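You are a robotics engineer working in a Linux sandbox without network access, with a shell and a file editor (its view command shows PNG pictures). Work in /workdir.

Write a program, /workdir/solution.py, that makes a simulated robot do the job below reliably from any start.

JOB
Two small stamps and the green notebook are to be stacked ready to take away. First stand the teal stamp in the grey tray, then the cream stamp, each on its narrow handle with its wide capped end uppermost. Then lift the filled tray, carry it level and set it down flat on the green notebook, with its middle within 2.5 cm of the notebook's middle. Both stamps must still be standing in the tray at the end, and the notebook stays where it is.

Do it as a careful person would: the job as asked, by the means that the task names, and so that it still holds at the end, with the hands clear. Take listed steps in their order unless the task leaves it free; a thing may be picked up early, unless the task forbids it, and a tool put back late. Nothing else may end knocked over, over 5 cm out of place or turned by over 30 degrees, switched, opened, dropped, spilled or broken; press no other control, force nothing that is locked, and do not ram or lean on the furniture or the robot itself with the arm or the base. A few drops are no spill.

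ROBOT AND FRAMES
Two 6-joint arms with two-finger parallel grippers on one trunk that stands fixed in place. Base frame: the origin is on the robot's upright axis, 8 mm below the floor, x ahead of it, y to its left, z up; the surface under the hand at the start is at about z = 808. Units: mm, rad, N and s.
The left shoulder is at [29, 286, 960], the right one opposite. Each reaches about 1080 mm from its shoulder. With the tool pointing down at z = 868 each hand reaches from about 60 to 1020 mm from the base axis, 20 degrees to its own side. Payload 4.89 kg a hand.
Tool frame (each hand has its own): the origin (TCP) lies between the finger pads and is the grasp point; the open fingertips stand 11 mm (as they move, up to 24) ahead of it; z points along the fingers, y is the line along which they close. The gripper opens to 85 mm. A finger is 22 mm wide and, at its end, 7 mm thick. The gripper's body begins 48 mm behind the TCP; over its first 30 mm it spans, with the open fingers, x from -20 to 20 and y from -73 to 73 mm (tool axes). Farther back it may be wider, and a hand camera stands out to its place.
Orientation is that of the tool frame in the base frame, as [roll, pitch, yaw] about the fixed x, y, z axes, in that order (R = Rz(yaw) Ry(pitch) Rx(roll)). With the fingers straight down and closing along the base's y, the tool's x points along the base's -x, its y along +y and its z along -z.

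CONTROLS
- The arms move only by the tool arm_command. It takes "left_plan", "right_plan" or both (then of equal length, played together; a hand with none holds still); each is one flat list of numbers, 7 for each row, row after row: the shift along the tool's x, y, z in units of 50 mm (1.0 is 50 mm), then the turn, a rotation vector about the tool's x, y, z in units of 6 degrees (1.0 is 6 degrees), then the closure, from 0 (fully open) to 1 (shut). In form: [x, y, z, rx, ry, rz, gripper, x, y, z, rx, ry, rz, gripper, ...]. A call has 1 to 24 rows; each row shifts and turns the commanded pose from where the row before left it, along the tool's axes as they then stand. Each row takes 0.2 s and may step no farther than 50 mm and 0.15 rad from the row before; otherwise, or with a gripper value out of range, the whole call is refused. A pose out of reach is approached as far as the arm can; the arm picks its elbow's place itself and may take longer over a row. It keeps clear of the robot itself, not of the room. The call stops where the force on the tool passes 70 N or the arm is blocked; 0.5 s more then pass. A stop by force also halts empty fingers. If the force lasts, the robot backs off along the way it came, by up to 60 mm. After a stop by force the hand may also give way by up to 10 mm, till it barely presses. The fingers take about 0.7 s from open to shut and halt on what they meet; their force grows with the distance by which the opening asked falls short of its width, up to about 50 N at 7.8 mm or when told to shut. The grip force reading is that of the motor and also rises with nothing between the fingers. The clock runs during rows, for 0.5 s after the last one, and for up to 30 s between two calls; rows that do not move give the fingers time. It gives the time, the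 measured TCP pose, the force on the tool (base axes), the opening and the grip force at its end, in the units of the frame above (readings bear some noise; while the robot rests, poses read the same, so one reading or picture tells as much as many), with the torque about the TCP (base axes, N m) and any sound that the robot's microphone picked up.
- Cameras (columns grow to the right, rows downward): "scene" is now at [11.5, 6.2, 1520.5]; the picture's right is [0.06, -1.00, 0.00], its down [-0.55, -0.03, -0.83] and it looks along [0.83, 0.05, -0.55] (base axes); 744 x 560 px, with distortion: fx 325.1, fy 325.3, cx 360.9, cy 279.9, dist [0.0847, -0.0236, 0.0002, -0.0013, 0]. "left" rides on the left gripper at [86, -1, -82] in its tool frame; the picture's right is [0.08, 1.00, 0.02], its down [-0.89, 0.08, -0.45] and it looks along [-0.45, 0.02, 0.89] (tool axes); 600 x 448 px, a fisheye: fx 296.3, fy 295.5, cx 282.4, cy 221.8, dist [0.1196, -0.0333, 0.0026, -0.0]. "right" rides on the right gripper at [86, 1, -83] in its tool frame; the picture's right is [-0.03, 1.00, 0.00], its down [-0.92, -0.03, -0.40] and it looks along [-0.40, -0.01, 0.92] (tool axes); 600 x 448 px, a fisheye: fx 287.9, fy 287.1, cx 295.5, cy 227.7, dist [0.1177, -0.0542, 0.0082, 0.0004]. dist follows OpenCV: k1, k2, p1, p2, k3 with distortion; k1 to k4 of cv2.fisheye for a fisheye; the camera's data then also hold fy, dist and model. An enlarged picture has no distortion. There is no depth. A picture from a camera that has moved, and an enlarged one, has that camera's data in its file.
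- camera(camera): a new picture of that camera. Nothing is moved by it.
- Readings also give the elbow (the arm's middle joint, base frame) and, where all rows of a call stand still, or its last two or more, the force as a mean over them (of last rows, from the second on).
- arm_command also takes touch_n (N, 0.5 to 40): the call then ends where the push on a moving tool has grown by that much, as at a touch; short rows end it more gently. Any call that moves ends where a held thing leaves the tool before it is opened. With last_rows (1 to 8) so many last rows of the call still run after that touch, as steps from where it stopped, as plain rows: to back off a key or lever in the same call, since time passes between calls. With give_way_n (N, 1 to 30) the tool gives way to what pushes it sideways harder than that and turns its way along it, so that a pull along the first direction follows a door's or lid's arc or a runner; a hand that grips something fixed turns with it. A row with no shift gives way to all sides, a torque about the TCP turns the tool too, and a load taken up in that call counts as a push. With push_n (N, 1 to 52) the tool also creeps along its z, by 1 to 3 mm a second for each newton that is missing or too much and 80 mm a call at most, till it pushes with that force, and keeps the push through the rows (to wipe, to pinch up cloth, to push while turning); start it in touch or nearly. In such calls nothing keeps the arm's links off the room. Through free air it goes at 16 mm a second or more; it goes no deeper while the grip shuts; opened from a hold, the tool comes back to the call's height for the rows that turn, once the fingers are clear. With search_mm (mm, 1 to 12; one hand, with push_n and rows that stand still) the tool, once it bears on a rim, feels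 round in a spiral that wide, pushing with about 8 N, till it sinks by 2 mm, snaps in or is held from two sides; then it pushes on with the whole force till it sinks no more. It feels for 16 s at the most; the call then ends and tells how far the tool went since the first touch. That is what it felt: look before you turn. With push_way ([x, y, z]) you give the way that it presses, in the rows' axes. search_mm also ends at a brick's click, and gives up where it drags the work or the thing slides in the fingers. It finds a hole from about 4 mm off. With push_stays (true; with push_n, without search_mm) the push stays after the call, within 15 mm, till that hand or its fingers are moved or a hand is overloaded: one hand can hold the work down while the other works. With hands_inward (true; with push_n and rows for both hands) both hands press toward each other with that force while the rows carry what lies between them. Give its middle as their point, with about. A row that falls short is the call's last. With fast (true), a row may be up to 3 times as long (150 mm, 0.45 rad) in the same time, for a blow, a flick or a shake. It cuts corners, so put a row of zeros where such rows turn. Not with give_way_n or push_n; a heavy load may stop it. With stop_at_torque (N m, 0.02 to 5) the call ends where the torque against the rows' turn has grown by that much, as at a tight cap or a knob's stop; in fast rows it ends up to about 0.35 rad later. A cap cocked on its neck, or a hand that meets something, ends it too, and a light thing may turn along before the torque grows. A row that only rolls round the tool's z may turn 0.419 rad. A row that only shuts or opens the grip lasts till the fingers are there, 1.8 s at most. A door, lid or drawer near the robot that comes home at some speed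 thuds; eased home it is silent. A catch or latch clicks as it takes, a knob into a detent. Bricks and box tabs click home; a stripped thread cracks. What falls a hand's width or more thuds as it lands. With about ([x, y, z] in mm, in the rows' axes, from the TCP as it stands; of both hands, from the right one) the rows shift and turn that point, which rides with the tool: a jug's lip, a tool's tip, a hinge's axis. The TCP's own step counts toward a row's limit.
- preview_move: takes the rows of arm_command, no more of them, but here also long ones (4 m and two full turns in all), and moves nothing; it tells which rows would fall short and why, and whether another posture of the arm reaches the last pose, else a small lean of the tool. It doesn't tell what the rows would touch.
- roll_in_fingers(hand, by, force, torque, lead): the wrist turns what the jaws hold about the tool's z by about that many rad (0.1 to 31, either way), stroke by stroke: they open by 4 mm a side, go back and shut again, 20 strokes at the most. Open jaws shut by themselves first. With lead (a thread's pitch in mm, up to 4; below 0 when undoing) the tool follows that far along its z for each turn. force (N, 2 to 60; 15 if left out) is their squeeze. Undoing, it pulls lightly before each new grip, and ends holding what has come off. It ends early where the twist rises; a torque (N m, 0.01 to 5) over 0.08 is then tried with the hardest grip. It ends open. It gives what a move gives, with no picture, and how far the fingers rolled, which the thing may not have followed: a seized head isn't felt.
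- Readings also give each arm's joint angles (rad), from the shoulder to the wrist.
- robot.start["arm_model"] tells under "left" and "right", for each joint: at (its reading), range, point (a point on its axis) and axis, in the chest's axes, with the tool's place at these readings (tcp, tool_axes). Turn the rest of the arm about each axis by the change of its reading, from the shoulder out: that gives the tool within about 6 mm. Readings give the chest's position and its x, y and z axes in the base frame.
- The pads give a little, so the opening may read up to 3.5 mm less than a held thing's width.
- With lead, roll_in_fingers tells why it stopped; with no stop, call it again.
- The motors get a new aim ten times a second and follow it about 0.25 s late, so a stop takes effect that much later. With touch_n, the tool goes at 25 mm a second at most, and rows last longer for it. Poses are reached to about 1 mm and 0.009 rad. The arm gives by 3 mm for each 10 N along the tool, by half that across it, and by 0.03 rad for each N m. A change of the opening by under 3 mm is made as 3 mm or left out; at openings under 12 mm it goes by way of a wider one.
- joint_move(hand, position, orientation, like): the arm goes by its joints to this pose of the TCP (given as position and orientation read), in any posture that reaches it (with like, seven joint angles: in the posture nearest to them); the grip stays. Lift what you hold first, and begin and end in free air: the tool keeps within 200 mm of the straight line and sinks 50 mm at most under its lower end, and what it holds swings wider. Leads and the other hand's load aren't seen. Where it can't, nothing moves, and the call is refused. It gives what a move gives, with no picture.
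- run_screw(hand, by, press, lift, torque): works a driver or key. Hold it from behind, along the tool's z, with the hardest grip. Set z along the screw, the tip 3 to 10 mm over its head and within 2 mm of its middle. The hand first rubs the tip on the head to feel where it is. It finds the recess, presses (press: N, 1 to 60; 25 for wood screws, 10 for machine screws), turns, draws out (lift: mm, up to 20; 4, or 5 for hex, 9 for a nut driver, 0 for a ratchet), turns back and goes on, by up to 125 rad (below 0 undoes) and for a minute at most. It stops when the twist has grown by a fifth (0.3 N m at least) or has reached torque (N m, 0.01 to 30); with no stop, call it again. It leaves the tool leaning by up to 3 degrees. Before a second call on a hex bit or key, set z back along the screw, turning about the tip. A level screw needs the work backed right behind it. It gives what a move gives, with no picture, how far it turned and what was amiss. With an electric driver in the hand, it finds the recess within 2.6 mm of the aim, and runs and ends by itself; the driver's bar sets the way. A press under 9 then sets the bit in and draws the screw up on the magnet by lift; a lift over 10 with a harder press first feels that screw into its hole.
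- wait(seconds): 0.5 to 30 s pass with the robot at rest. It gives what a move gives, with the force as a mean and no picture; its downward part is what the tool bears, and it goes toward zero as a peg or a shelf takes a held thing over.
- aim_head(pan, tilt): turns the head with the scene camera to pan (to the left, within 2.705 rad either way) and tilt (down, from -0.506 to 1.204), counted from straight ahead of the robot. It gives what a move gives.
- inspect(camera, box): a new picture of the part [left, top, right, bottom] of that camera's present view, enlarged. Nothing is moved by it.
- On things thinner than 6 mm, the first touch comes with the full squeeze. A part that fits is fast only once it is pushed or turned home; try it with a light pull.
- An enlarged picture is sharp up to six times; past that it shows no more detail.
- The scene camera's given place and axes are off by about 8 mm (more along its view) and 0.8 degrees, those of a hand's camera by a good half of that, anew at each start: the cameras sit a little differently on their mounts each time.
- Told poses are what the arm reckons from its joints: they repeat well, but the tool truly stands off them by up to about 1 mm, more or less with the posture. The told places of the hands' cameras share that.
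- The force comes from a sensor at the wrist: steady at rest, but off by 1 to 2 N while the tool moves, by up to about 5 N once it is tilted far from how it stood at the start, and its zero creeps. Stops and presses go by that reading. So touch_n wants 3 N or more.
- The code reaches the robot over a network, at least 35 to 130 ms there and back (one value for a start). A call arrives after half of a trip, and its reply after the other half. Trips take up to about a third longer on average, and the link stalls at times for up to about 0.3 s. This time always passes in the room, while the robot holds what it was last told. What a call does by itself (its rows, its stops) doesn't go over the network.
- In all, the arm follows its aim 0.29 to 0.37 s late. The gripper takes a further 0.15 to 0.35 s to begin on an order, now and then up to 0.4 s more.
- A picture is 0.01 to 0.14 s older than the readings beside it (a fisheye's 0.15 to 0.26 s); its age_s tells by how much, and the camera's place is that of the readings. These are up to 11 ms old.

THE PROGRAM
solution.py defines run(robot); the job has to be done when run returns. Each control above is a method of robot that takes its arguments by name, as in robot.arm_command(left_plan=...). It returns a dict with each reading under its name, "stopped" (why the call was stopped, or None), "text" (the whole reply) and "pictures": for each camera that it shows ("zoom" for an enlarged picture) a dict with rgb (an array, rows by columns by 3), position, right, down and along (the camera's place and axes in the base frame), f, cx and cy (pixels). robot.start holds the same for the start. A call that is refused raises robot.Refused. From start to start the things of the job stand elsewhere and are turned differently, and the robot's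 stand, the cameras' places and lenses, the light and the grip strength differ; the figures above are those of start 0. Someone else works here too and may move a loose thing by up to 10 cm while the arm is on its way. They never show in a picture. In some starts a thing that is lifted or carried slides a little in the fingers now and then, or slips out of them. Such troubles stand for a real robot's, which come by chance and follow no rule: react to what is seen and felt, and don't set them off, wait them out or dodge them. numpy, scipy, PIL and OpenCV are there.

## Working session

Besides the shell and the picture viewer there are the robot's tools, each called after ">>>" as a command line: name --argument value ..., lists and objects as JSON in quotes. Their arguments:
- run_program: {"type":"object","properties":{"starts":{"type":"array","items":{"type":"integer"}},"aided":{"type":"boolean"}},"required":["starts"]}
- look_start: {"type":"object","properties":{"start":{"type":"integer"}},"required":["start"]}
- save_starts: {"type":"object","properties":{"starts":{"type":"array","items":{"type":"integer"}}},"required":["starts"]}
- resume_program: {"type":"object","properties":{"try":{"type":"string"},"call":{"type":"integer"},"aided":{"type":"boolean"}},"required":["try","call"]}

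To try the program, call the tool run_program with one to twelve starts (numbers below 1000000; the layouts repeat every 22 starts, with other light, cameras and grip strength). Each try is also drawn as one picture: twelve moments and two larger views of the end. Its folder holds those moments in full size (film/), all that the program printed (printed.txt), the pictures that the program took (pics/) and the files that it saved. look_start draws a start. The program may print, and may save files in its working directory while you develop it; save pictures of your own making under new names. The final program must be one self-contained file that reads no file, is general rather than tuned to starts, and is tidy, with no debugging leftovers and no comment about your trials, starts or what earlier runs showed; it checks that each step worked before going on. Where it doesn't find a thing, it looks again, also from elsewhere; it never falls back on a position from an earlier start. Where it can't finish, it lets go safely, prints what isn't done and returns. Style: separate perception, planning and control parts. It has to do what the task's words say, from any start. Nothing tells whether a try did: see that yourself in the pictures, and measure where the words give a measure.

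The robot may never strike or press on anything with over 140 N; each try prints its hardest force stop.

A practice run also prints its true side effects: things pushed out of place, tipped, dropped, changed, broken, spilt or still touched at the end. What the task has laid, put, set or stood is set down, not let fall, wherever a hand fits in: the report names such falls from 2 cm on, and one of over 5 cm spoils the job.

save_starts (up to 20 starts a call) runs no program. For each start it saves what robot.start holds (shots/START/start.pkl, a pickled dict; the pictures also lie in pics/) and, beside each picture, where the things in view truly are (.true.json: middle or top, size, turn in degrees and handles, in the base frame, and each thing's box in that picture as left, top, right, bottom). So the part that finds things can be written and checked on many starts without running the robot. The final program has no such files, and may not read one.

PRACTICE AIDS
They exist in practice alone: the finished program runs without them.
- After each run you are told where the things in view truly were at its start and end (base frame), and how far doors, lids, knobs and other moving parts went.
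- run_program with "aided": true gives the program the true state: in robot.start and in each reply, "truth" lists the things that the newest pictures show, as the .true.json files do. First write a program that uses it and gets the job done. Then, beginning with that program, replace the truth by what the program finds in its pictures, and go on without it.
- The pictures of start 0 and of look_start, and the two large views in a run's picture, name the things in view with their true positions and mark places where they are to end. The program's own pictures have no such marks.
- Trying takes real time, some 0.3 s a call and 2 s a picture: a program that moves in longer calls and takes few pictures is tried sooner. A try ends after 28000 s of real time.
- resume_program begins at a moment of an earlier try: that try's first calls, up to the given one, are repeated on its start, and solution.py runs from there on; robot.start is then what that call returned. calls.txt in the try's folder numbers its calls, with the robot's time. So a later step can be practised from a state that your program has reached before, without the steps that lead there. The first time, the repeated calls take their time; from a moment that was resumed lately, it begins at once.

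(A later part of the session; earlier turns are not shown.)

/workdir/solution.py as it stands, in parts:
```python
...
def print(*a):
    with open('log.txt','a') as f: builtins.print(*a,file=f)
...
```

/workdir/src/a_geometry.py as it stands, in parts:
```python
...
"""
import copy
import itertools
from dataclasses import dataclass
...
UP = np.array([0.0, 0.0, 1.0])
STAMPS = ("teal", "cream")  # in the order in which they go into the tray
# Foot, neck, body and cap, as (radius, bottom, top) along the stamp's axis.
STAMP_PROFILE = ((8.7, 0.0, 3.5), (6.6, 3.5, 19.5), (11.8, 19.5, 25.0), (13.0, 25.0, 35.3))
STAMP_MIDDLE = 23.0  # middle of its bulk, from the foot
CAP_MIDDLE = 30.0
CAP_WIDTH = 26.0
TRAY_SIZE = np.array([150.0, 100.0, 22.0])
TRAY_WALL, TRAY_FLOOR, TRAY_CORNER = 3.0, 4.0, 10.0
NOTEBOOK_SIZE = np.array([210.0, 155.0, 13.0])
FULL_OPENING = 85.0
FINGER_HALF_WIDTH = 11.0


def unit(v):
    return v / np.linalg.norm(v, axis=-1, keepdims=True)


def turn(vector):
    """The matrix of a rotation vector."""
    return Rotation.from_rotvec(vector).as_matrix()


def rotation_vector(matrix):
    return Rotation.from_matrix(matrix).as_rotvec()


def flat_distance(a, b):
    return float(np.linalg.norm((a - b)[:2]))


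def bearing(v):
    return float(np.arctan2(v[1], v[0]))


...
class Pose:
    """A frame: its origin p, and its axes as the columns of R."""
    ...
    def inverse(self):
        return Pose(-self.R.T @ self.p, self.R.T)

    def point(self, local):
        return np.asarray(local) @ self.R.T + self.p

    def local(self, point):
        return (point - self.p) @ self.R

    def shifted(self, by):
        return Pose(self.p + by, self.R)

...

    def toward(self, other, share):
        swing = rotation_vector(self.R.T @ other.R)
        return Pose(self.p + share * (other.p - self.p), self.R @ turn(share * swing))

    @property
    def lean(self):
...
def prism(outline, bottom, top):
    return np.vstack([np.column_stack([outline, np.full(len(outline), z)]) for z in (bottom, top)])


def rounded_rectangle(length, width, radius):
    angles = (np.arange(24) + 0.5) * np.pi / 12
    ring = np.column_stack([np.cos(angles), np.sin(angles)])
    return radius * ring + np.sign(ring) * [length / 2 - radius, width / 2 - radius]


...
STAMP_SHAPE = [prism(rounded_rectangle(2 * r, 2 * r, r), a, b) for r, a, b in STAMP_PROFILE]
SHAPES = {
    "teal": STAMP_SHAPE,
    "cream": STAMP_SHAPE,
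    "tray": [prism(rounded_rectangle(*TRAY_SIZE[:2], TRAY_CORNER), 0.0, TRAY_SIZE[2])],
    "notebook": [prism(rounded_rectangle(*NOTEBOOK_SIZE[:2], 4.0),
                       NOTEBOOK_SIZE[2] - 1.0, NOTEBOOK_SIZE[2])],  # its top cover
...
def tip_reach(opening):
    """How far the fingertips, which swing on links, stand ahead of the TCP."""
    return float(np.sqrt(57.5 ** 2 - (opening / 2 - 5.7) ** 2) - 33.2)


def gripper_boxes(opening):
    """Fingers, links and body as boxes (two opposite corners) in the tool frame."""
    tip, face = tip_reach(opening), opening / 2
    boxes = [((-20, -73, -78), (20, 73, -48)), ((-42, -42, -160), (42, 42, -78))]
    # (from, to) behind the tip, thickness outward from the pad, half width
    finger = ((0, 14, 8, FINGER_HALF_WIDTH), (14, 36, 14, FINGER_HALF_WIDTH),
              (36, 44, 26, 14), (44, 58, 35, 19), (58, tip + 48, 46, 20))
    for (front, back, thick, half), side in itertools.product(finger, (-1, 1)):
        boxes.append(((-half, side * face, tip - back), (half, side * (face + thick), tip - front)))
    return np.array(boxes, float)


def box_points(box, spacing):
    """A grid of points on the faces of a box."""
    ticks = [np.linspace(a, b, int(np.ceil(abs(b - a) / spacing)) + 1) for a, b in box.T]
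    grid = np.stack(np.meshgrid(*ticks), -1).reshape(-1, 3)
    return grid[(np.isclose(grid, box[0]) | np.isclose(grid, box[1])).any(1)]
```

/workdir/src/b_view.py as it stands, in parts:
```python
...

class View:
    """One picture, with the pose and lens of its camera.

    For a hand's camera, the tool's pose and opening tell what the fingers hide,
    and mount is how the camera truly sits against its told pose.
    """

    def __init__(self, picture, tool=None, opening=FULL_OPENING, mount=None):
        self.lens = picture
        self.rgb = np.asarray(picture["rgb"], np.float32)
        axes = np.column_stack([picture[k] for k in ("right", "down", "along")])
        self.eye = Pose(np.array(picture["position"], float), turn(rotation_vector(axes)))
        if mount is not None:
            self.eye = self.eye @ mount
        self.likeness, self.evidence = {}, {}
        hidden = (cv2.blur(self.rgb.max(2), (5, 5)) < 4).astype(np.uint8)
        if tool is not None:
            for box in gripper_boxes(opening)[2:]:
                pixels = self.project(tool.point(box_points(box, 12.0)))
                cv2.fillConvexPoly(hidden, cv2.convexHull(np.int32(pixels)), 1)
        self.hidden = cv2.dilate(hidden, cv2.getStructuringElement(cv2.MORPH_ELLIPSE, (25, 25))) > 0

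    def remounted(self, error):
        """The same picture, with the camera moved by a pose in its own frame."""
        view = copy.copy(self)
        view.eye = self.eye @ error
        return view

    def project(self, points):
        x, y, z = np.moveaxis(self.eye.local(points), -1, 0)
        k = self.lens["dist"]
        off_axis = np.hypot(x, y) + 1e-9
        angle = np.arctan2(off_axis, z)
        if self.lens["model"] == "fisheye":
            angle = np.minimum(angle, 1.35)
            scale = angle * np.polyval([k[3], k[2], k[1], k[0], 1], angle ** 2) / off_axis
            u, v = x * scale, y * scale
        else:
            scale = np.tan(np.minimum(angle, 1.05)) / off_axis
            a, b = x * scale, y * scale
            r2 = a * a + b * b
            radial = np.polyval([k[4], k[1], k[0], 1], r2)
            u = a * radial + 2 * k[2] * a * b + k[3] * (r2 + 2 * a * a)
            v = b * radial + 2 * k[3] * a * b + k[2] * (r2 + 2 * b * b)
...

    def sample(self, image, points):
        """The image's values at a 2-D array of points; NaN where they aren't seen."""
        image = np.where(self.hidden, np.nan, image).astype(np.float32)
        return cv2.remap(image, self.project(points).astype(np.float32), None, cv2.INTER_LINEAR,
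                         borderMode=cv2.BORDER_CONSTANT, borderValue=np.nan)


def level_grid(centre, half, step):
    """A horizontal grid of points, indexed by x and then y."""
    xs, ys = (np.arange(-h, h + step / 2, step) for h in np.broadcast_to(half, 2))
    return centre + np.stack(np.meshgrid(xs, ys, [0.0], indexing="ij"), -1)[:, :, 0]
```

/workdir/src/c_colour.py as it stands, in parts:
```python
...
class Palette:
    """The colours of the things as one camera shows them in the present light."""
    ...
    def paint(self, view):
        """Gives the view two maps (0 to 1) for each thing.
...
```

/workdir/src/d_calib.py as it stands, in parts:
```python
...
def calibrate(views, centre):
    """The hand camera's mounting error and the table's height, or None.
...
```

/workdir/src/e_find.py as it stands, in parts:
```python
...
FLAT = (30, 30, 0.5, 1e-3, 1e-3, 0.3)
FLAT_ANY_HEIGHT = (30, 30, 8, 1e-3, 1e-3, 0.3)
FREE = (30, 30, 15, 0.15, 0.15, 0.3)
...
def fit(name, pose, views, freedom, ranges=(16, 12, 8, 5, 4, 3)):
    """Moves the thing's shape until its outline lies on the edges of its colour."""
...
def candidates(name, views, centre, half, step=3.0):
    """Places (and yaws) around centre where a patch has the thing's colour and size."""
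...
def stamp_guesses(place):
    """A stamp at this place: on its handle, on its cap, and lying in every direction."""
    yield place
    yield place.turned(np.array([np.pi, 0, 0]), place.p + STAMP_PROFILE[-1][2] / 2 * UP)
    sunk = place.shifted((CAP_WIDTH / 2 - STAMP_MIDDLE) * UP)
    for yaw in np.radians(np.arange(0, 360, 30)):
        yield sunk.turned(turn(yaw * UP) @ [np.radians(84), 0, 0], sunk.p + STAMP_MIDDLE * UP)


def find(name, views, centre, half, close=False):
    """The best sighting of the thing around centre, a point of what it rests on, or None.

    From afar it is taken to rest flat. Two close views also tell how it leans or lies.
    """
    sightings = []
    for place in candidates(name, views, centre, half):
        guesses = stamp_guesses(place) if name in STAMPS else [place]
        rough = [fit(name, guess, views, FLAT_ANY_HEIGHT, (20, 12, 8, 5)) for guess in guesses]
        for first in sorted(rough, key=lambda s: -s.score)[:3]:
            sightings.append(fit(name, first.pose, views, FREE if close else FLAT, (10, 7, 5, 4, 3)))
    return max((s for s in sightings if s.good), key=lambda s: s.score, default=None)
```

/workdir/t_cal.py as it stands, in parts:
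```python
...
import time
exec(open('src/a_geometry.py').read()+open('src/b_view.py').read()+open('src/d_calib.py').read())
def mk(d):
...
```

```bash
cd /workdir && python - <<'E'
import re
def sub(f,a,b):
    s=open(f).read(); assert s.count(a)==1,(f,a); open(f,'w').write(s.replace(a,b))
f='src/a_geometry.py'
sub(f,'''    def toward(self, other, share):
        swing = rotation_vector(self.R.T @ other.R)
        return Pose(self.p + share * (other.p - self.p), self.R @ turn(share * swing))

''','')
sub(f,'''STAMP_MIDDLE = 23.0  # middle''','''STAMP_HEIGHT = STAMP_PROFILE[-1][2]
STAMP_MIDDLE = 23.0  # middle''')
sub(f,'''FINGER_HALF_WIDTH = 11.0
''','''FINGER_HALF_WIDTH = 11.0
# The gripper's body and its camera, as boxes (two opposite corners) in the tool frame.
BODY_BOXES = (((-22, -73, -78), (22, 73, -48)), ((-44, -44, -160), (44, 44, -78)),
              ((44, -18, -102), (104, 18, -66)))
''')
sub(f,'''def flat_distance(a, b):''','''def wrap(angle, period=2 * np.pi):
    return (angle + period / 2) % period - period / 2


def flat_distance(a, b):''')
sub(f,'''    "tray": [prism(rounded_rectangle(*TRAY_SIZE[:2], TRAY_CORNER), 0.0, TRAY_SIZE[2])],
''','''    "tray": [np.vstack([
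        prism(rounded_rectangle(*(TRAY_SIZE[:2] - 7), TRAY_CORNER), 0.0, TRAY_FLOOR),
        prism(rounded_rectangle(*TRAY_SIZE[:2], TRAY_CORNER), 15.0, TRAY_SIZE[2])])],
''')
s=open(f).read(); i=s.index('def gripper_boxes'); j=s.index('def box_points')
s=s[:i]+'''def finger_boxes(opening):
    """The fingers and their links, as boxes in the tool frame."""
    tip, face = tip_reach(opening), opening / 2
    # From and to behind the tip, thickness outward from the pad, half width.
    finger = ((0, 14, 8, FINGER_HALF_WIDTH), (14, 36, 14, FINGER_HALF_WIDTH),
              (36, 44, 26, 14), (44, 58, 35, 19), (58, tip + 48, 46, 20))
    return tuple(((-half, side * face, tip - back), (half, side * (face + thick), tip - front))
                 for front, back, thick, half in finger for side in (-1, 1))


'''+s[j:].replace('''    ticks = [''','''    box = np.array(box, float)
    ticks = [''')+'''@functools.lru_cache(maxsize=None)
def gripper_points(opening):
    return np.vstack([box_points(box, 4.0) for box in finger_boxes(opening)]
                     + [box_points(box, 9.0) for box in BODY_BOXES])


'''
s=s.replace('import itertools','import functools\nimport itertools')
open(f,'w').write(s)
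f='src/b_view.py'
s=open(f).read(); i=s.index('class View'); j=s.index('    def sample')
s=s[:i]+'''class View:
    """A picture from a hand's fisheye camera, with the camera's pose and lens."""

    def __init__(self, picture):
        self.lens = picture
        self.rgb = np.asarray(picture["rgb"], np.float32)
        axes = np.column_stack([picture[k] for k in ("right", "down", "along")])
        self.eye = Pose(np.array(picture["position"], float), turn(rotation_vector(axes)))
        beyond_lens = np.uint8(cv2.blur(self.rgb.max(2), (5, 5)) < 4)
        self.hidden = cv2.dilate(beyond_lens, disc(12)) > 0
        self.likeness, self.evidence = {}, {}

    def remounted(self, error):
        """The same picture, with the camera moved by a pose in its own frame."""
        view = copy.copy(self)
        view.eye = self.eye @ error
        return view

    def behind(self, parts, margin):
        """The same picture, less what these convex parts hide and a margin in pixels."""
        mask = np.zeros(self.hidden.shape, np.uint8)
        for part in parts:
            cv2.fillConvexPoly(mask, cv2.convexHull(np.int32(self.project(part))), 1)
        view = copy.copy(self)
        view.hidden = self.hidden | (cv2.dilate(mask, disc(margin)) > 0)
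        return view

    def project(self, points):
        x, y, z = np.moveaxis(self.eye.local(points), -1, 0)
        off_axis = np.hypot(x, y) + 1e-9
        angle = np.minimum(np.arctan2(off_axis, z), 1.35)
        scale = angle * np.polyval([*self.lens["dist"][::-1], 1], angle ** 2) / off_axis
        return np.stack([self.lens["cx"] + self.lens["f"] * x * scale,
                         self.lens["cy"] + self.lens["fy"] * y * scale], -1)

'''+s[j:]
s=s.replace('class View:','''def disc(radius):
    return cv2.getStructuringElement(cv2.MORPH_ELLIPSE, (2 * radius + 1, 2 * radius + 1))


class View:''')
open(f,'w').write(s)
f='src/e_find.py'
sub(f,'STAMP_PROFILE[-1][2] / 2','STAMP_HEIGHT / 2')
s=open(f).read(); i=s.index('def find(')
s=s[:i]+'''def find(name, views, centre, half, freedom=FLAT):
    """The best sighting of the thing around centre, a point of what it rests on, or None."""
    sightings = []
    for place in candidates(name, views, centre, half):
        guesses = stamp_guesses(place) if name in STAMPS else [place]
        rough = [fit(name, guess, views, np.minimum(freedom, FLAT_ANY_HEIGHT), (20, 12, 8, 5))
                 for guess in guesses]
        for first in sorted(rough, key=lambda s: -s.score)[:3]:
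            sightings.append(fit(name, first.pose, views, freedom, (10, 7, 5, 4, 3)))
    return max((s for s in sightings if s.good), key=lambda s: s.score, default=None)


'''
open(f,'w').write(s)
E
cat > src/f_desk.py <<'E'
UPRIGHT = np.radians(18)  # a stamp can't rest at a smaller lean than this


class Desk:
    """What is known of the desk: its height, and where the things were last seen."""

    def __init__(self, height, poses=()):
        self.height = height
        self.poses = dict(poses)

    def without(self, *names):
        return Desk(self.height, {k: v for k, v in self.poses.items() if k not in names})

    def inside(self, name, points):
        """How far the points lie within the outline of the tray or the notebook."""
        size = TRAY_SIZE if name == "tray" else NOTEBOOK_SIZE
        return (size / 2 - np.abs(self.poses[name].local(points)))[..., :2].min(-1)

    def above_floor(self, points):
        """The points' height over the table, the notebook's cover or the tray's floor."""
        heights = points[..., 2] - self.height
        for name, top in (("notebook", NOTEBOOK_SIZE[2]), ("tray", TRAY_FLOOR)):
            if name in self.poses:
                over_it = self.poses[name].local(points)[..., 2] - top
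                heights = np.where(self.inside(name, points) > 0, over_it, heights)
        return heights

    def support(self, name, point):
        """The point under this one on which the thing would rest."""
        lighter = {"notebook": ("notebook", "tray"), "tray": ("tray",)}.get(name, ())
        return point - self.without(*lighter).above_floor(point) * UP

    def room(self, points):
        """The least distance from the points to a stamp or to the tray's wall."""
        gaps = [np.inf]
        for name, pose in self.without("notebook").poses.items():
            x, y, z = pose.local(points).T
            if name == "tray":
                beside = np.abs(self.inside(name, points) - TRAY_WALL / 2) - TRAY_WALL / 2
                beyond = z - TRAY_SIZE[2]
            else:
                beside = np.hypot(x, y) - CAP_WIDTH / 2
                beyond = np.maximum(-z, z - STAMP_HEIGHT)
            gaps.append(np.maximum(beside, beyond).min())
        return min(gaps)

    def middle(self, name):
        return self.poses[name].point(STAMP_MIDDLE * UP) if name in STAMPS else self.poses[name].p

    def contents(self, name):
        """The stamps that are in this thing and move with it."""
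        if name != "tray" or name not in self.poses:
            return []
        return [s for s in STAMPS if s in self.poses and self.inside(name, self.middle(s)) > 0]

    def move(self, name, pose):
        for stamp in self.contents(name):
            self.poses[stamp] = pose @ self.poses[name].inverse() @ self.poses[stamp]
        self.poses[name] = pose

    def note(self, name, pose):
        """Takes in a sighting. What must rest flat is set flat on its support."""
        if name in STAMPS:
            if pose.lean < UPRIGHT:
                pose = Pose(self.support(name, pose.point(STAMP_MIDDLE * UP)), np.eye(3))
        else:
            if name in self.poses and pose.R[:, 0] @ self.poses[name].R[:, 0] < 0:
                pose = Pose(pose.p, pose.R @ turn(np.pi * UP))
            if not (name == "tray" and self.on_notebook_edge(pose)):
                pose = Pose(self.support(name, pose.p), turn(bearing(pose.R[:, 0]) * UP))
        self.move(name, pose)

    def on_notebook_edge(self, tray):
        if "notebook" not in self.poses:
            return False
        overlap = self.inside("notebook", tray.point(surface_points("tray"))).max()
        return overlap > -3 and self.inside("notebook", tray.p) < 10


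E
cat >> src/a_geometry.py <<'E'
def surface_points(name):
    """Points on a stamp's surface, or on the tray's underside."""
    if name in STAMPS:
        return np.vstack(STAMP_SHAPE)
    corner = TRAY_SIZE * (0.5, 0.5, 0.0)
    return box_points((-corner, corner), 12.0)


E
cat > src/g_plan.py <<'E'
# ======================================================================
# Planning: reach, viewpoints, grasps and the ways between them
# ======================================================================

DOWNWARD = np.diag([-1.0, 1.0, -1.0])
SWINGS = (0.0, 0.4, -0.4, 0.8, -0.8, 1.2, -1.2, 1.6, -1.6)
TILTS = np.radians(np.arange(-60, 36, 5))  # past these, the body or the camera gets too low
MARGINS = (7.0, 4.0, 2.0)  # room around the gripper, from what is wanted to the least
CARRY_HEIGHTS = (34.0, 42.0, 50.0, 58.0, 66.0)  # of the load's underside over the table
TIP_ROOM = 2.0  # between the fingertips and a floor that they have felt


def attitude(heading, tilt):
    """The tool pointing down, closing across the heading, its tips swung ahead by tilt."""
    return Rotation.from_euler("yz", [-tilt, heading]).as_matrix() @ DOWNWARD


def tool_angles(pose):
    return Rotation.from_matrix(pose.R @ DOWNWARD).as_euler("xyz")


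def blend(start, end, share):
    """A tool pose between two others. The wrist never goes round through its stop."""
    angles = (1 - share) * tool_angles(start) + share * tool_angles(end)
    return Pose(start.p + share * (end.p - start.p),
                Rotation.from_euler("xyz", angles).as_matrix() @ DOWNWARD)


def by_preference(*choices):
    """All combinations, those of earlier choices first."""
    ranks = sorted(itertools.product(*(range(len(c)) for c in choices)), key=sum)
    return ([c[i] for c, i in zip(choices, rank)] for rank in ranks)


class Arm:
    """An arm's reach, with its elbow up and its wrist as they are at the start."""

    def __init__(self, start, side):
        model = start["arm_model"][side]
        points, axes = np.array(model["point"]), np.array(model["axis"])
        self.base = points[0] + start["chest position"]
        self.span = sum(np.linalg.norm(np.cross(points[b] - points[a], axes[1]))
                        for a, b in ((1, 3), (3, 4)))
        self.offset = (points[6] - points[0]) @ axes[1]
        self.link = abs((points[6] - points[5]) @ axes[5])
        self.tool = abs((model["tcp"] - points[5]) @ axes[6])

    def outward(self, point):
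        """The heading of the arm's plane when the wrist is over this point."""
        away = max(flat_distance(point, self.base), abs(self.offset))
        return bearing(point - self.base) - np.arcsin(self.offset / away)

    def reaches(self, pose):
        wrist = pose.point(-self.tool * UP)
        normal = turn(self.outward(wrist) * UP)[:, 1]
        link = unit(np.cross(pose.R[:, 2], normal))
        forearm_end = wrist - self.link * link - self.offset * normal
        return (np.linalg.norm(forearm_end - self.base) < self.span - 8
                and flat_distance(wrist, self.base) > 250 and -pose.R[:, 0] @ link > np.cos(2.1))

    def parked(self):
        return Pose(self.base + (340, 0, 240), DOWNWARD)


def viewpoint(arm, centre, distance, swing, tilt, aside=0.0):
    """The tool pose in which its camera has centre in view, clear of the fingers."""
    rotation = attitude(bearing(centre - arm.base) + swing, tilt)
    to_centre = distance * np.array([-0.14, 0.0, 0.99]) + (80, aside, -80)
    return Pose(centre - rotation @ to_centre, rotation)


def survey_viewpoints(arm, centre):
    ways = ((380, 0, 0), (330, 1.0, 0.35), (330, 0, 0.55), (330, -0.9, 0.35), (260, 0, -0.25))
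    return [viewpoint(arm, centre, *way) for way in ways]


def stereo_viewpoints(arm, centre, distance):
    """Two viewpoints side by side, as steep and as near as the arm's reach allows."""
    for tilt, more in ((0.2, 0), (0.4, 0), (0.55, 0), (0.7, 0), (0.75, 90), (0.9, 220), (-0.1, 0)):
        poses = [viewpoint(arm, centre, distance + more, 0, tilt, aside) for aside in (-50, 50)]
        if all(arm.reaches(pose) for pose in poses):
            return poses
    return []


@dataclass
class Grasp:
    tool: Pose
    opening: float  # on the way in and out
    width: float  # of what is gripped
    on_floor: bool  # whether the fingertips first feel for the floor
    releases: list  # tool poses in which the thing rests where it should go, the best first


@dataclass
class Transfer:
    grasp: Grasp
    lifted: Pose
    arrived: Pose
    release: Pose


def release_pose(name, thing, tool, rotation, spot):
    """The tool pose with this rotation that rests the held thing's middle on spot."""
    points = (Pose(np.zeros(3), rotation) @ tool.inverse() @ thing).point(surface_points(name))
    return Pose(spot - np.append(points.mean(0)[:2], points[:, 2].min()), rotation)


def stamp_grasp(name, desk, aim, heading, tilt, bite, width, gap):
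    """A grasp with the fingertips bite past the point aim, or as far as the floor lets them."""
    rotation = attitude(heading, tilt)
    deepest = (desk.above_floor(aim) - TIP_ROOM - FINGER_HALF_WIDTH * abs(np.sin(tilt))) / np.cos(tilt)
    tool = Pose(aim + (min(bite, deepest) - tip_reach(width)) * rotation[:, 2], rotation)
    return Grasp(tool, width + 2 * gap, width, deepest < bite, [])


def tray_spots(name, desk):
    """Places along the middle of the tray's floor, away from the other stamp."""
    tray, others = desk.poses["tray"], [desk.middle(s) for s in STAMPS if s != name]
    spots = [tray.point([np.copysign(1, tray.R[0, 0]) * x, 0, TRAY_FLOOR])
             for x in (36, -36, 46, -46, 20, -20, 0)]
    return [s for s in spots if all(flat_distance(s, other) > 45 for other in others)]


def standing_grasps(name, desk, arm):
    """Grasps across a stamp's cap from which the wrist can stand it in the tray."""
    stamp, spots = desk.poses[name], tray_spots(name, desk)
    axis = stamp.R[:, 2]
    if stamp.lean < UPRIGHT:
        ways = [(arm.outward(stamp.p) + swing, 0.0) for swing in SWINGS]
    else:
        ways = [(bearing(axis), stamp.lean), (bearing(-axis), -stamp.lean)]
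    along_tray = wrap(bearing(desk.poses["tray"].R[:, 0]), np.pi)
    for (heading, lean), rank, bite, gap in by_preference(ways, range(8), (13, 5), (17, 9, 5)):
        tilts = sorted((t for t in TILTS if TILTS[0] <= t + lean <= TILTS[-1]),
                       key=lambda t: abs(t + lean / 2 + 0.3 * abs(lean) - 0.27))
        if rank < len(tilts):
            grasp = stamp_grasp(name, desk, stamp.point(CAP_MIDDLE * UP), heading, tilts[rank],
                                bite, CAP_WIDTH, gap)
            grasp.releases = (
                release_pose(name, stamp, grasp.tool, attitude(along_tray + swing, tilts[rank] + lean), spot)
                for spot, swing in by_preference(spots, SWINGS))
            yield grasp


def tray_grasps(name, desk, arm):
    """Grasps of the tray's wall, near its balance point, that set it on the notebook."""
    tray, notebook = desk.poses[name], desk.poses["notebook"]
    goal = notebook.point(NOTEBOOK_SIZE[2] * UP)
    inward = unit((arm.base - goal) * (1, 1, 0))
    options = list(by_preference(np.radians((15, 22, 28, 33, 37)), (0, -10, 10, -20, 20, -32), (24, 16)))
    for short_by, across in itertools.product((0, 10), (1, 0)):
        for (tilt, along, opening), flip, side in itertools.product(options, (0, np.pi), (1, -1)):
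            frame = Pose(tray.p, tray.R @ turn((flip + (1 - across) * np.pi / 2) * UP))
            tips = frame.point([along + 8 * np.tan(tilt), side * (TRAY_SIZE[across] - TRAY_WALL) / 2,
                                TRAY_FLOOR + TIP_ROOM + FINGER_HALF_WIDTH * np.sin(tilt)])
            rotation = frame.R @ attitude(0, tilt)
            tool = Pose(tips - tip_reach(opening) * rotation[:, 2], rotation)
            heading = bearing(frame.R[:, 0])
            squared_up = heading + np.clip(wrap(bearing(notebook.R[:, 0]) - heading, np.pi), -0.8, 0.8)
            yield Grasp(tool, opening, TRAY_WALL, True, (
                release_pose(name, tray, tool, attitude(h, tilt), goal + short_by * inward)
                for h in (squared_up, heading, arm.outward(goal))))


def fits(tool, opening, desk, arm, margin):
    if not arm.reaches(tool):
        return False
    points = tool.point(gripper_points(opening))
    return desk.above_floor(points).min() > TIP_ROOM / 2 and desk.room(points) >= margin


def route(name, desk, arm, grasp, release):
    """The lowest way from grasp to release on which the load clears all else, or None."""
    others = desk.without(name, *desk.contents(name))
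    load = grasp.tool.local(desk.poses[name].point(surface_points(name)))
    moving = np.vstack([load, gripper_points(grasp.width)])
    for height in CARRY_HEIGHTS:
        ends = [pose.shifted((desk.height + height - pose.point(load)[:, 2].min()) * UP)
                for pose in (grasp.tool, release)]
        steps = 3 + int(flat_distance(release.p, grasp.tool.p) / 10)
        way = [blend(*ends, share) for share in np.linspace(0, 1, steps)]
        if not all(arm.reaches(pose) for pose in way):
            return None
        points = np.vstack([pose.point(moving) for pose in way])
        if min(others.room(points), others.above_floor(points).min()) > 9:
            return Transfer(grasp, *ends, release)
    return None


def plan_transfer(name, desk, arm, grasps):
    """The first of these grasps that can be carried through with good room, or None."""
    others = desk.without(name, *desk.contents(name))
    for margin in MARGINS:
        for grasp in grasps(name, desk, arm):
            if not fits(grasp.tool, grasp.opening, desk, arm, margin):
                continue
            for release in grasp.releases:
                if fits(release, release_opening(grasp), others, arm, margin):
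                    transfer = route(name, desk, arm, grasp, release)
                    if transfer:
                        return transfer
    return None


def release_opening(grasp):
    return min(grasp.opening, grasp.width + 18)


E
cat > src/h_control.py <<'E'
# ======================================================================
# Control: moving a hand, and taking its camera about
# ======================================================================

ROW_TIME, MAX_ROWS = 0.2, 24
TRAVEL, CARRY, LIFT = 230.0, 110.0, 45.0  # top speeds, mm/s
TURN_SPEED = 0.65  # rad/s
TOUCH = 3.5  # N
FIRM_GRIP = 12.0  # N
HOVER = 50.0


class Setback(Exception):
    """A step didn't go as planned; after a new look it can be tried again."""


class Stuck(Exception):
    """There is no way to go on."""


class Hand:
    """One hand. Rows go on from the commanded pose, which is therefore kept here as aim."""

    def __init__(self, robot, side):
        self.robot, self.side = robot, side
        self.arm = Arm(robot.start, side)
        self.reading = robot.start
        self.aim, self.opening = self.pose, FULL_OPENING
        self.held_width = None

    @property
    def pose(self):
        angles = self.reading[f"{self.side}_orientation"]
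        return Pose(np.array(self.reading[f"{self.side}_position"], float),
                    Rotation.from_euler("xyz", angles).as_matrix())

    @property
    def width(self):
        return self.reading[f"{self.side}_grip_width"]

    def view(self):
        picture = self.robot.camera(camera=self.side)["pictures"][self.side]
        fingers = [self.pose.point(box_points(box, 12.0)) for box in finger_boxes(self.width)]
        return View(picture).behind(fingers, 12)

    def play(self, steps, **options):
        """Goes through (pose, opening) steps, a row each. Tells whether it got to the end."""
        for first in range(0, len(steps), MAX_ROWS):
            plan = []
            for pose, opening in steps[first:first + MAX_ROWS]:
                step = self.aim.inverse() @ pose
                plan += [*step.p / 50, *np.degrees(rotation_vector(step.R)) / 6,
                         1 - opening / FULL_OPENING]
                self.aim, self.opening = pose, opening
            options[f"{self.side}_plan"] = [float(value) for value in plan]
            self.reading = self.robot.arm_command(**options)
            if self.reading["stopped"]:
                self.aim = self.pose
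            if self.held_width and not self.grips(self.held_width):
                self.held_width = None
                raise Setback("it slipped out of the fingers")
            if self.reading["stopped"]:
                return False
        return True

    def move(self, target, speed, opening=None):
        """A straight move that starts and ends softly, and comes to rest."""
        start, opening = self.aim, self.opening if opening is None else opening
        seconds = np.pi / 2 * max(np.linalg.norm(target.p - start.p) / speed, ROW_TIME,
                                  np.linalg.norm(tool_angles(target) - tool_angles(start)) / TURN_SPEED)
        legs = int(np.ceil(seconds / ROW_TIME / (MAX_ROWS - 1)))
        rows = int(np.ceil(seconds / ROW_TIME / legs))
        eased = np.append((1 - np.cos(np.pi * np.arange(1, rows + 1) / rows)) / 2, 1.0)
        for leg in range(legs):
            if not self.play([(blend(start, target, share), opening) for share in (leg + eased) / legs]):
                raise Setback(f"the {self.side} arm was stopped on its way")

    def rise(self, by, speed=CARRY):
        self.move(self.aim.shifted(by * UP), speed)

    def lower(self, target, beyond):
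        """Sinks to the target, and up to beyond past it, until it touches something.

        Gives the height over the target at which it touched, or None.
        A touch well before the target counts only if it is felt twice.
        """
        last = np.inf
        while True:
            top = self.aim.p[2] - target.p[2]
            heights = [*np.arange(top - 2, 7, -4.5), *np.arange(min(top - 1, 5), -beyond, -1.25), -beyond]
            if self.play([(target.shifted(h * UP), self.opening) for h in heights], touch_n=TOUCH):
                return None
            height = self.aim.p[2] - target.p[2]
            if height < 3 or height > last - 2:
                return height
            last = height

    def set_fingers(self, opening):
        steps = np.linspace(self.opening, opening, 1 + int(np.ceil(abs(opening - self.opening) / 14)))
        self.play([(self.aim, w) for w in (*steps[1:], opening, opening)])

    def grips(self, width):
        return max(width - 4.5, 1.0) < self.width < width + 5

    def grip(self, width):
        """Shuts on a thing of this width, and checks by width and force that it has it."""
        for _ in range(2):
            self.set_fingers(width + 10)
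            self.set_fingers(max(width - 7, 0.0))
            if self.grips(width) and self.reading[f"{self.side}_finger_force"] > FIRM_GRIP:
                self.held_width = width
                return
        self.set_fingers(min(self.width + 14, FULL_OPENING))
        raise Setback("the fingers got no firm hold of it")

    def release(self, opening):
        self.held_width = None
        self.set_fingers(opening)

    def withdraw(self):
        """Sets what it holds down on whatever lies below, lets go and rises clear."""
        if self.held_width:
            with contextlib.suppress(Setback):
                self.lower(self.aim, CARRY_HEIGHTS[-1])
                self.release(self.held_width + 14)
        with contextlib.suppress(Setback):
            self.rise(HOVER)


class Scout:
    """Takes a hand's camera about the desk, and notes on it where the things are."""

    DISTANCES = {"teal": 190, "cream": 190, "tray": 220, "notebook": 300}

    def __init__(self, hand, desk):
        """Surveys the desk ahead of the arm, which also calibrates the camera."""
        self.hand, self.desk = hand, desk
        for x, y in ((650, 100), (600, 0), (680, 220)):
            centre = np.array([x, np.copysign(y, hand.arm.base[1]), desk.height])
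            views = [hand.view() for _ in self.visit(survey_viewpoints(hand.arm, centre))]
            self.palette = Palette(views[0], level_grid(centre + (100, 0, 0), (250, 400), 8))
            calibration = calibrate([self.palette.paint(view) for view in views], centre)
            if calibration:
                self.mount, desk.height = calibration
                views = [view.remounted(self.mount) for view in views]
                for name in ("notebook", "tray", *STAMPS):
                    if name not in desk.poses:
                        self.spot(name, views, np.array([800, 0, desk.height]), (420, 600))
                return
        raise Stuck("the desk's top could not be made out")

    def visit(self, poses):
        for pose in poses:
            self.hand.move(pose, TRAVEL)
            yield pose

    def look(self):
        return self.palette.paint(self.hand.view()).remounted(self.mount)

    def look_at(self, centre, distance):
        poses = stereo_viewpoints(self.hand.arm, centre, distance)
        poses.sort(key=lambda pose: flat_distance(pose.p, self.hand.aim.p))
        return [self.look() for _ in self.visit(poses)]

    def unobstructed(self, name, views):
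        """For the notebook, the views less what the tray hides."""
        if name != "notebook" or "tray" not in self.desk.poses:
            return views
        parts = [self.desk.poses[thing].point(part)
                 for thing in ("tray", *self.desk.contents("tray")) for part in SHAPES[thing]]
        return [view.behind(parts, 6) for view in views]

    def spot(self, name, views, centre, half, freedom=FLAT):
        """Notes the thing if these views show it around centre, and tells whether they do."""
        sighting = views and find(name, self.unobstructed(name, views),
                                  self.desk.support(name, centre), half, freedom)
        if sighting:
            self.desk.note(name, sighting.pose)
        return bool(sighting)

    def search(self, name):
        """Looks for a thing from higher up: where it last was, then all over the desk."""
        places = [np.array([x, y, self.desk.height]) for x, y in
                  ((620, 0), (620, -320), (850, -280), (900, 50), (750, 300), (550, 330))]
        if name in self.desk.poses:
            places.insert(0, self.desk.support(name, self.desk.middle(name)))
        if not any(self.spot(name, self.look_at(place, 320), place, 280) for place in places):
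            raise Stuck(f"the {LABELS[name]} was not found")

    def locate(self, name):
        """Measures a thing's pose from two close views, and gives those views."""
        freedom = FLAT if name == "notebook" else FREE
        found = name in self.desk.poses
        for _ in range(4):
            if not found:
                self.search(name)
            centre = self.desk.support(name, self.desk.middle(name))
            views = self.look_at(centre, self.DISTANCES[name])
            found = self.spot(name, views, centre, 140, freedom)
            if found and flat_distance(self.desk.middle(name), centre) < 40:
                return views
        raise Stuck(f"the {LABELS[name]} could not be made out")

    def glance(self, name):
        """One view from where the hand is, and the fit of the thing from its noted pose."""
        views = self.unobstructed(name, [self.look()])
        return views, fit(name, self.desk.poses[name], views, FLAT)

    def confirm(self, name):
        """Checks that the thing which the hand is about to take is still in its place."""
        _, sighting = self.glance(name)
        if sighting.score < 0.35 or flat_distance(sighting.pose.p, self.desk.poses[name].p) > 7:
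            raise Setback("it was no longer in its place")

    def displacement(self, name):
        """The move that a thing is seen to have made since it was noted, or None."""
        before = self.desk.poses[name]
        views, near = self.glance(name)
        anywhere = find(name, views, before.p, 130)
        best = anywhere if anywhere and anywhere.score > near.score + 0.1 else near
        if not best.good or flat_distance(best.pose.p, before.p) < 10:
            return None
        self.desk.note(name, best.pose)
        return self.desk.poses[name] @ before.inverse()


E
cat > src/i_job.py <<'E'
# ======================================================================
# The job
# ======================================================================

STEPS = {"teal": "stand the teal stamp in the tray",
         "cream": "stand the cream stamp in the tray",
         "tray": "set the filled tray on the notebook"}
ROUGH_DESK_HEIGHT = 800.0  # only to aim the first views, which then measure it
CENTRED = 16.0  # the 25 mm that are asked, less what a measurement may be off
LEVEL = np.radians(3.5)
MAX_TRANSFERS = 16


class Job:
    def __init__(self, robot):
        self.hand, self.spare = Hand(robot, "left"), Hand(robot, "right")
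        self.desk = Desk(ROUGH_DESK_HEIGHT)
        self.scout = None
        self.done = []

    def remaining(self):
        return [name for name in STEPS if name not in self.done]

    def carry_out(self):
        self.take_up_work()
        for _ in range(MAX_TRANSFERS):
            if not self.remaining():
                return
            name = self.remaining()[0]
            try:
                self.work_on(name)
            except Setback as setback:
                print(f"Trying again to {STEPS[name]}: {setback}.")
                self.hand.withdraw()
            self.review()

    def take_up_work(self):
        self.spare.move(self.spare.arm.parked(), TRAVEL)
        self.scout = Scout(self.hand, self.desk)
        for name in SHAPES:
            if name not in self.desk.poses:
                self.scout.locate(name)

    def review(self):
        """Looks the work over. A step that no longer holds is to do again, as are later ones."""
        views = self.scout.locate("tray")
        for name in self.done:
            if name == "tray":
                self.scout.locate("notebook")
            elif not self.scout.spot(name, views, self.desk.middle("tray"), 90, FREE):
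                self.scout.locate(name)
        self.done = list(itertools.takewhile(self.holds, self.done))

    def holds(self, name):
        pose = self.desk.poses[name]
        if name == "tray":
            return pose.lean < LEVEL and flat_distance(pose.p, self.desk.middle("notebook")) < CENTRED
        return pose.lean < UPRIGHT and name in self.desk.contents("tray")

    def work_on(self, name):
        if name == "tray" or self.desk.poses["tray"].lean > LEVEL:
            self.scout.locate("notebook")
            self.transfer("tray", self.plan("tray", tray_grasps), "notebook")
            if name == "tray":
                self.done.append(name)
            return
        self.scout.locate(name)
        self.transfer(name, self.plan(name, standing_grasps), "tray")
        self.done.append(name)

    def plan(self, name, grasps):
        """A transfer for the hand at work or, failing that, for the other, which takes over."""
        for hand in (self.hand, self.spare):
            transfer = plan_transfer(name, self.desk, hand.arm, grasps)
            if transfer:
                if hand is self.spare:
                    self.hand, self.spare = self.spare, self.hand
                    self.take_up_work()
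                return transfer
        raise Stuck(f"neither hand can get at the {LABELS[name]}")

    def transfer(self, name, transfer, destination):
        self.pick(name, transfer.grasp)
        hold = self.hand.aim.inverse() @ self.desk.poses[name]
        try:
            self.deliver(name, transfer, hold, destination)
        finally:
            self.desk.move(name, self.hand.pose @ hold)
        self.hand.rise(HOVER)

    def pick(self, name, grasp):
        hand = self.hand
        hand.move(grasp.tool.shifted(HOVER * UP), TRAVEL, grasp.opening)
        self.scout.confirm(name)
        touched = hand.lower(grasp.tool, 10.0 if grasp.on_floor else 0.0)
        if touched is not None:
            if touched > 5:
                raise Setback("the fingers met something on the way to it")
            hand.rise(TIP_ROOM)
        self.scout.confirm(name)
        hand.grip(grasp.width)

    def deliver(self, name, transfer, hold, destination):
        hand, release = self.hand, transfer.release
        hand.move(transfer.lifted, LIFT)
        hand.move(transfer.arrived, CARRY)
        self.desk.move(name, hand.aim @ hold)
        moved = self.scout.displacement(destination)
        if moved and hand.arm.reaches(moved @ release):
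            release = moved @ release
            hand.move(moved @ transfer.arrived, CARRY)
        touched = hand.lower(release, 20.0)
        if touched is None or touched > 15:
            hand.move(Pose(np.append(release.p[:2], transfer.arrived.p[2]), release.R), LIFT)
            hand.move(transfer.lifted, CARRY)
            raise Setback(f"the {destination} was not felt where it was seen")
        hand.release(release_opening(transfer.grasp))

    def clear_hands(self):
        self.hand.withdraw()
        self.hand.move(self.hand.arm.parked(), TRAVEL, FULL_OPENING)


def run(robot):
    job = Job(robot)
    try:
        job.carry_out()
    except (Stuck, Setback, robot.Refused) as reason:
        print(f"Stopping: {reason}.")
    finally:
        with contextlib.suppress(Setback, robot.Refused):
            job.clear_hands()
    for name in job.remaining():
        print(f"Not done: {STEPS[name]}.")
E
sed -i 's/^import copy/import contextlib\nimport copy/' src/a_geometry.py
python - <<'E'
f='/workdir/src/a_geometry.py'
s=open(f).read()
s=s.replace('''# Foot, neck''','''LABELS = {"teal": "teal stamp", "cream": "cream stamp", "tray": "tray", "notebook": "notebook"}
# Foot, neck''')
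open(f,'w').write(s)
E
cat > devtail.py <<'E'


# ---------------- development wrapper (not part of the final program) ----------------
import pickle as _pk, time as _time, sys as _sys, traceback as _tb
_TN={'teal':'teal stamp','cream':'cream stamp','tray':'grey stamp tray','notebook':'green notebook'}
_HZ={'teal':16,'cream':16,'tray':11,'notebook':6.5}
_S=dict(truth={},last='',data=[],t=0)
def _log(*a):
    with open('log.txt','a') as f: print(*a,file=f)
def _stack():
    f=_sys._getframe(1); o=[]
    while f:
        n=f.f_code.co_name
        if n=='run': break
        if n[0] not in '_<' and n not in('play','carry_out','arm_command','camera','view','transfer','work_on'): o.append(n)
        f=f.f_back
    return '.'.join(o[::-1])
def _tr(r):
    if 'truth' in r:
        _S['truth'].update({t['name']:t for t in r['truth'] if 'centre' in t}); T=_S['truth']
        t=' | '.join(f"{k} {[int(x) for x in T[n]['centre']]} y{T[n]['yaw']:.0f} t{T[n]['tilt']}" for k,n in _TN.items() if n in T)
        if t!=_S['last']: _log('      TRUE',t); _S['last']=t
def _rep(n,s):
    if not s: return f'{n} NONE'
    c=s.pose.point([0,0,_HZ[n]]); t=_S['truth'].get(_TN[n])
    e=f" err {np.round(c-t['centre']).astype(int).tolist()} T{t['tilt']}" if t else ''
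    return f"{n} {np.round(c).astype(int).tolist()} L{np.degrees(s.pose.lean):.0f} s{s.score:.2f} v{s.seen:.2f}"+e
class _Robot:
    def __init__(s,r): s.r=r; s.start=r.start; s.Refused=r.Refused; _tr(r.start)
    def __getattr__(s,k): return getattr(s.r,k)
    def arm_command(s,**kw):
        r=s.r.arm_command(**kw); h='left' if 'left_plan' in kw else 'right'; _S['reading']={k:v for k,v in r.items() if k not in('pictures','truth','text')}
        extra=[l[:70] for l in r['text'].split('\n') if not l.startswith(('left','right','time','chest','head'))]
        _log(f"{r['time_s']:5.1f} {h[0]} {_stack():28s} {r[h+'_position']} F {r[h+'_contact_force']} w {r[h+'_grip_width']} gf {r[h+'_finger_force']}",*extra)
        _tr(r); return r
    def camera(s,camera):
        r=s.r.camera(camera=camera); _tr(r); p=dict(r['pictures'][camera]); p['rgb']=cv2.imencode('.png',p['rgb'])[1]
        _S['data'].append(dict(tag=_stack(),cam=camera,pic=p,truth=dict(_S['truth']),reading=_S['reading'],known={k:(v.p,v.R) for k,v in _S['job'].desk.poses.items()}))
        _log('      PIC',len(_S['data'])-1); return r
def _wrap(owner,name,after):
    f=owner[name] if isinstance(owner,dict) else getattr(owner,name)
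    def _g(*a,**k):
        t=_time.process_time(); o=f(*a,**k); _log('     ',name.upper(),after(o,*a),f'({_time.process_time()-t:.1f}s)'); return o
    if isinstance(owner,dict): owner[name]=_g
    else: setattr(owner,name,_g)
def _pp(p): return f"{np.round(p.p).astype(int).tolist()} {np.round(np.degrees(tool_angles(p))*[1,-1,1]).astype(int).tolist()}"
_wrap(globals(),'find',lambda o,n,*a:_stack()+' '+_rep(n,o))
def _cal(o,*a):
    _S['data'][-1]['cal']=o and (o[0].p,o[0].R,o[1])
    return o and f"{np.round(o[0].p,1)} {np.round(np.degrees(rotation_vector(o[0].R)),2)} z {o[1]:.1f}"
_wrap(globals(),'calibrate',_cal)
_wrap(globals(),'plan_transfer',lambda o,n,d,a,g:f"{n} {g.__name__} "+(f"{_pp(o.grasp.tool)} o{o.grasp.opening} room {d.room(o.grasp.tool.point(gripper_points(o.grasp.opening))):.1f} lift {o.lifted.p[2]-o.grasp.tool.p[2]:.0f} -> {_pp(o.release)}" if o else 'NONE'))
_wrap(Scout,'glance',lambda o,s,n:_stack()+' '+_rep(n,o[1]))
_wrap(Hand,'lower',lambda o,*a:_stack()+(' None' if o is None else f' {o:.1f}'))
_init=Job.__init__
def _ji(s,r): _init(s,r); _S['job']=s
Job.__init__=_ji
_run=run
def run(robot):
    try:
        R=_Robot(robot)
        if '_inject' in globals(): _inject(R)
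        _run(R)
    except BaseException: _log(_tb.format_exc()); raise
    finally: _pk.dump(_S['data'],open('data.pkl','wb'))
E
cat > build.sh <<'E'
#!/bin/bash
# build.sh [dev [inject.py]]
cd /workdir; cat src/[a-z]_*.py > final.py
if [ "$1" = dev ]; then cat final.py devtail.py $2 > solution.py; else cp final.py solution.py; fi
python -c "import ast;ast.parse(open('solution.py').read())" && wc -l solution.py
E
chmod +x build.sh; ./build.sh dev; python - <<'E'
import pickle,json,sys,time
sys.path.insert(0,'/workdir')
from final import *
TN={'teal':'teal stamp','cream':'cream stamp','tray':'grey stamp tray','notebook':'green notebook'}
def pp(p): return f"{np.round(p.p).astype(int).tolist()} {np.round(np.degrees(tool_angles(p))*[1,-1,1]).astype(int).tolist()[1:]}"
for n in range(22):
    s=pickle.load(open(f'/workdir/shots/{n}/start.pkl','rb')); T={}
    for c in('scene','left','right'): T.update({t['name']:t for t in json.load(open(f'/workdir/shots/{n}/pics/000_{c}.true.json'))['things'] if 'centre' in t})
    arm=Arm(s,'left')
    if n==0: print(vars(arm),vars(Arm(s,'right')))
    z=T['teal stamp']['centre'][2]-16; d=Desk(z)
    for k,v in TN.items():
        t=T[v]; d.note(k,Pose(np.array(t['centre'][:2]+[z]),turn(np.radians(t['yaw']+(90 if t['size'][0]<t['size'][1] else 0))*UP)))
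    o=[];t0=time.time()
    for k,g in(('teal',standing_grasps),('cream',standing_grasps),('tray',tray_grasps)):
        t=plan_transfer(k,d,arm,g)
        o.append(f"{pp(t.grasp.tool).split('] ')[1]} o{t.grasp.opening:.0f} r{d.room(t.grasp.tool.point(gripper_points(t.grasp.opening))):.0f} h{t.lifted.p[2]-t.grasp.tool.p[2]:.0f}")
        if k=='tray': o.append(f"{np.round(d.poses[k].local(t.grasp.tool.point(24*UP)))} {pp(t.release)}")
        d.move(k,t.release@t.grasp.tool.inverse()@d.poses[k])
    print(n,' | '.join(o),round(flat_distance(d.middle('tray'),d.middle('notebook'))),round(time.time()-t0,1))
E
```

```text
1198 solution.py
{'base': array([ 60., 420., 960.]), 'span': np.float64(817.0858390242042), 'offset': np.float64(-134.05408), 'link': np.float64(100.07448), 'tool': np.float64(242.10155)} {'base': array([  60., -420.,  960.]), 'span': np.float64(817.1213225011143), 'offset': np.float64(134.13434000000004), 'link': np.float64(99.91921999999992), 'tool': np.float64(242.02467000000001)}
0 [15, -32] o60 r17 h34 | [15, -39] o60 r17 h34 | [15, -20] o24 r7 h34 | [12. 48.  9.] [961, 70, 853] [15, -20] 0 0.1
1 [15, -33] o60 r17 h34 | [15, -38] o60 r17 h34 | [28, 8] o24 r8 h34 | [24. 49. 11.] [1021, 87, 851] [28, -15] 10 0.4
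2 [15, -29] o60 r17 h34 | [15, -34] o60 r17 h34 | [15, 9] o24 r7 h34 | [12. 48.  9.] [896, 83, 839] [15, 22] 0 0.1
3 [15, -27] o60 r17 h34 | [15, -34] o60 r17 h34 | [28, 20] o16 r5 h34 | [-28.  48.  11.] [997, 104, 847] [28, 20] 0 0.6
4 [15, -25] o60 r11 h34 | [15, -32] o60 r17 h34 | [15, -5] o24 r7 h34 | [12. 49.  9.] [866, 130, 842] [15, 41] 0 0.1
5 [15, -23] o60 r17 h34 | [15, -31] o60 r17 h34 | [15, -9] o24 r7 h34 | [12. 48.  9.] [835, 113, 848] [15, 17] 0 0.1
6 [15, -27] o60 r17 h34 | [15, -34] o60 r17 h34 | [15, 21] o24 r7 h34 | [12. 49.  9.] [945, 188, 838] [15, 67] 0 0.1
7 [15, -23] o60 r17 h34 | [15, -30] o60 r17 h34 | [15, 10] o24 r7 h34 | [12. 48.  9.] [970, 144, 843] [15, -36] 0 0.1
8 [15, -30] o60 r17 h34 | [15, -36] o60 r17 h34 | [15, -5] o24 r7 h34 | [12. 49.  9.] [790, 92, 847] [15, 4] 0 0.1
9 [15, -30] o60 r17 h34 | [15, -36] o60 r17 h34 | [15, 1] o24 r7 h34 | [12. 49.  9.] [855, 60, 846] [15, 45] 0 0.1
10 [15, -24] o60 r17 h34 | [15, -31] o60 r17 h34 | [15, -10] o24 r7 h34 | [12. 49.  9.] [970, 251, 835] [15, 36] 0 0.1
11 [15, -25] o60 r17 h34 | [15, -33] o60 r17 h34 | [15, 22] o24 r7 h34 | [12. 48.  9.] [841, 142, 848] [15, 68] 0 0.1
12 [15, -30] o60 r17 h34 | [15, -37] o60 r17 h34 | [15, -12] o24 r7 h34 | [12. 48.  9.] [850, 78, 844] [15, 32] 0 0.1
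13 [15, -31] o60 r17 h34 | [15, -37] o60 r17 h34 | [15, -9] o24 r7 h34 | [12. 49.  9.] [956, 67, 846] [15, -11] 0 0.1
14 [15, -26] o60 r17 h34 | [15, -33] o60 r17 h34 | [22, -2] o24 r8 h34 | [23. 49. 10.] [982, 199, 836] [22, 44] 0 0.1
15 [15, -33] o60 r17 h34 | [15, -39] o60 r17 h34 | [28, -17] o16 r5 h34 | [-28.  48.  11.] [982, 44, 842] [28, -17] 0 0.7
16 [15, -29] o60 r17 h34 | [15, -34] o60 r17 h34 | [15, -13] o24 r7 h34 | [12. 48.  9.] [901, 39, 846] [15, -40] 0 0.1
17 [15, -33] o60 r17 h34 | [15, -38] o60 r17 h34 | [15, 16] o24 r7 h34 | [12. 49.  9.] [939, 100, 849] [15, -6] 0 0.1
18 [15, -30] o60 r17 h34 | [15, -36] o60 r17 h34 | [15, -5] o24 r7 h34 | [12. 49.  9.] [871, 26, 847] [15, -51] 0 0.1
19 [15, -30] o60 r17 h34 | [15, -36] o60 r17 h34 | [15, 16] o24 r7 h34 | [12. 48.  9.] [864, 131, 852] [15, 50] 0 0.1
20 [15, -30] o60 r17 h34 | [15, -36] o60 r17 h34 | [15, -8] o24 r7 h34 | [12. 49.  9.] [882, 30, 852] [15, -54] 0 0.1
21 [15, -24] o60 r17 h34 | [15, -32] o60 r17 h34 | [15, 12] o24 r7 h34 | [12. 48.  9.] [930, 212, 848] [15, 58] 0 0.1
```

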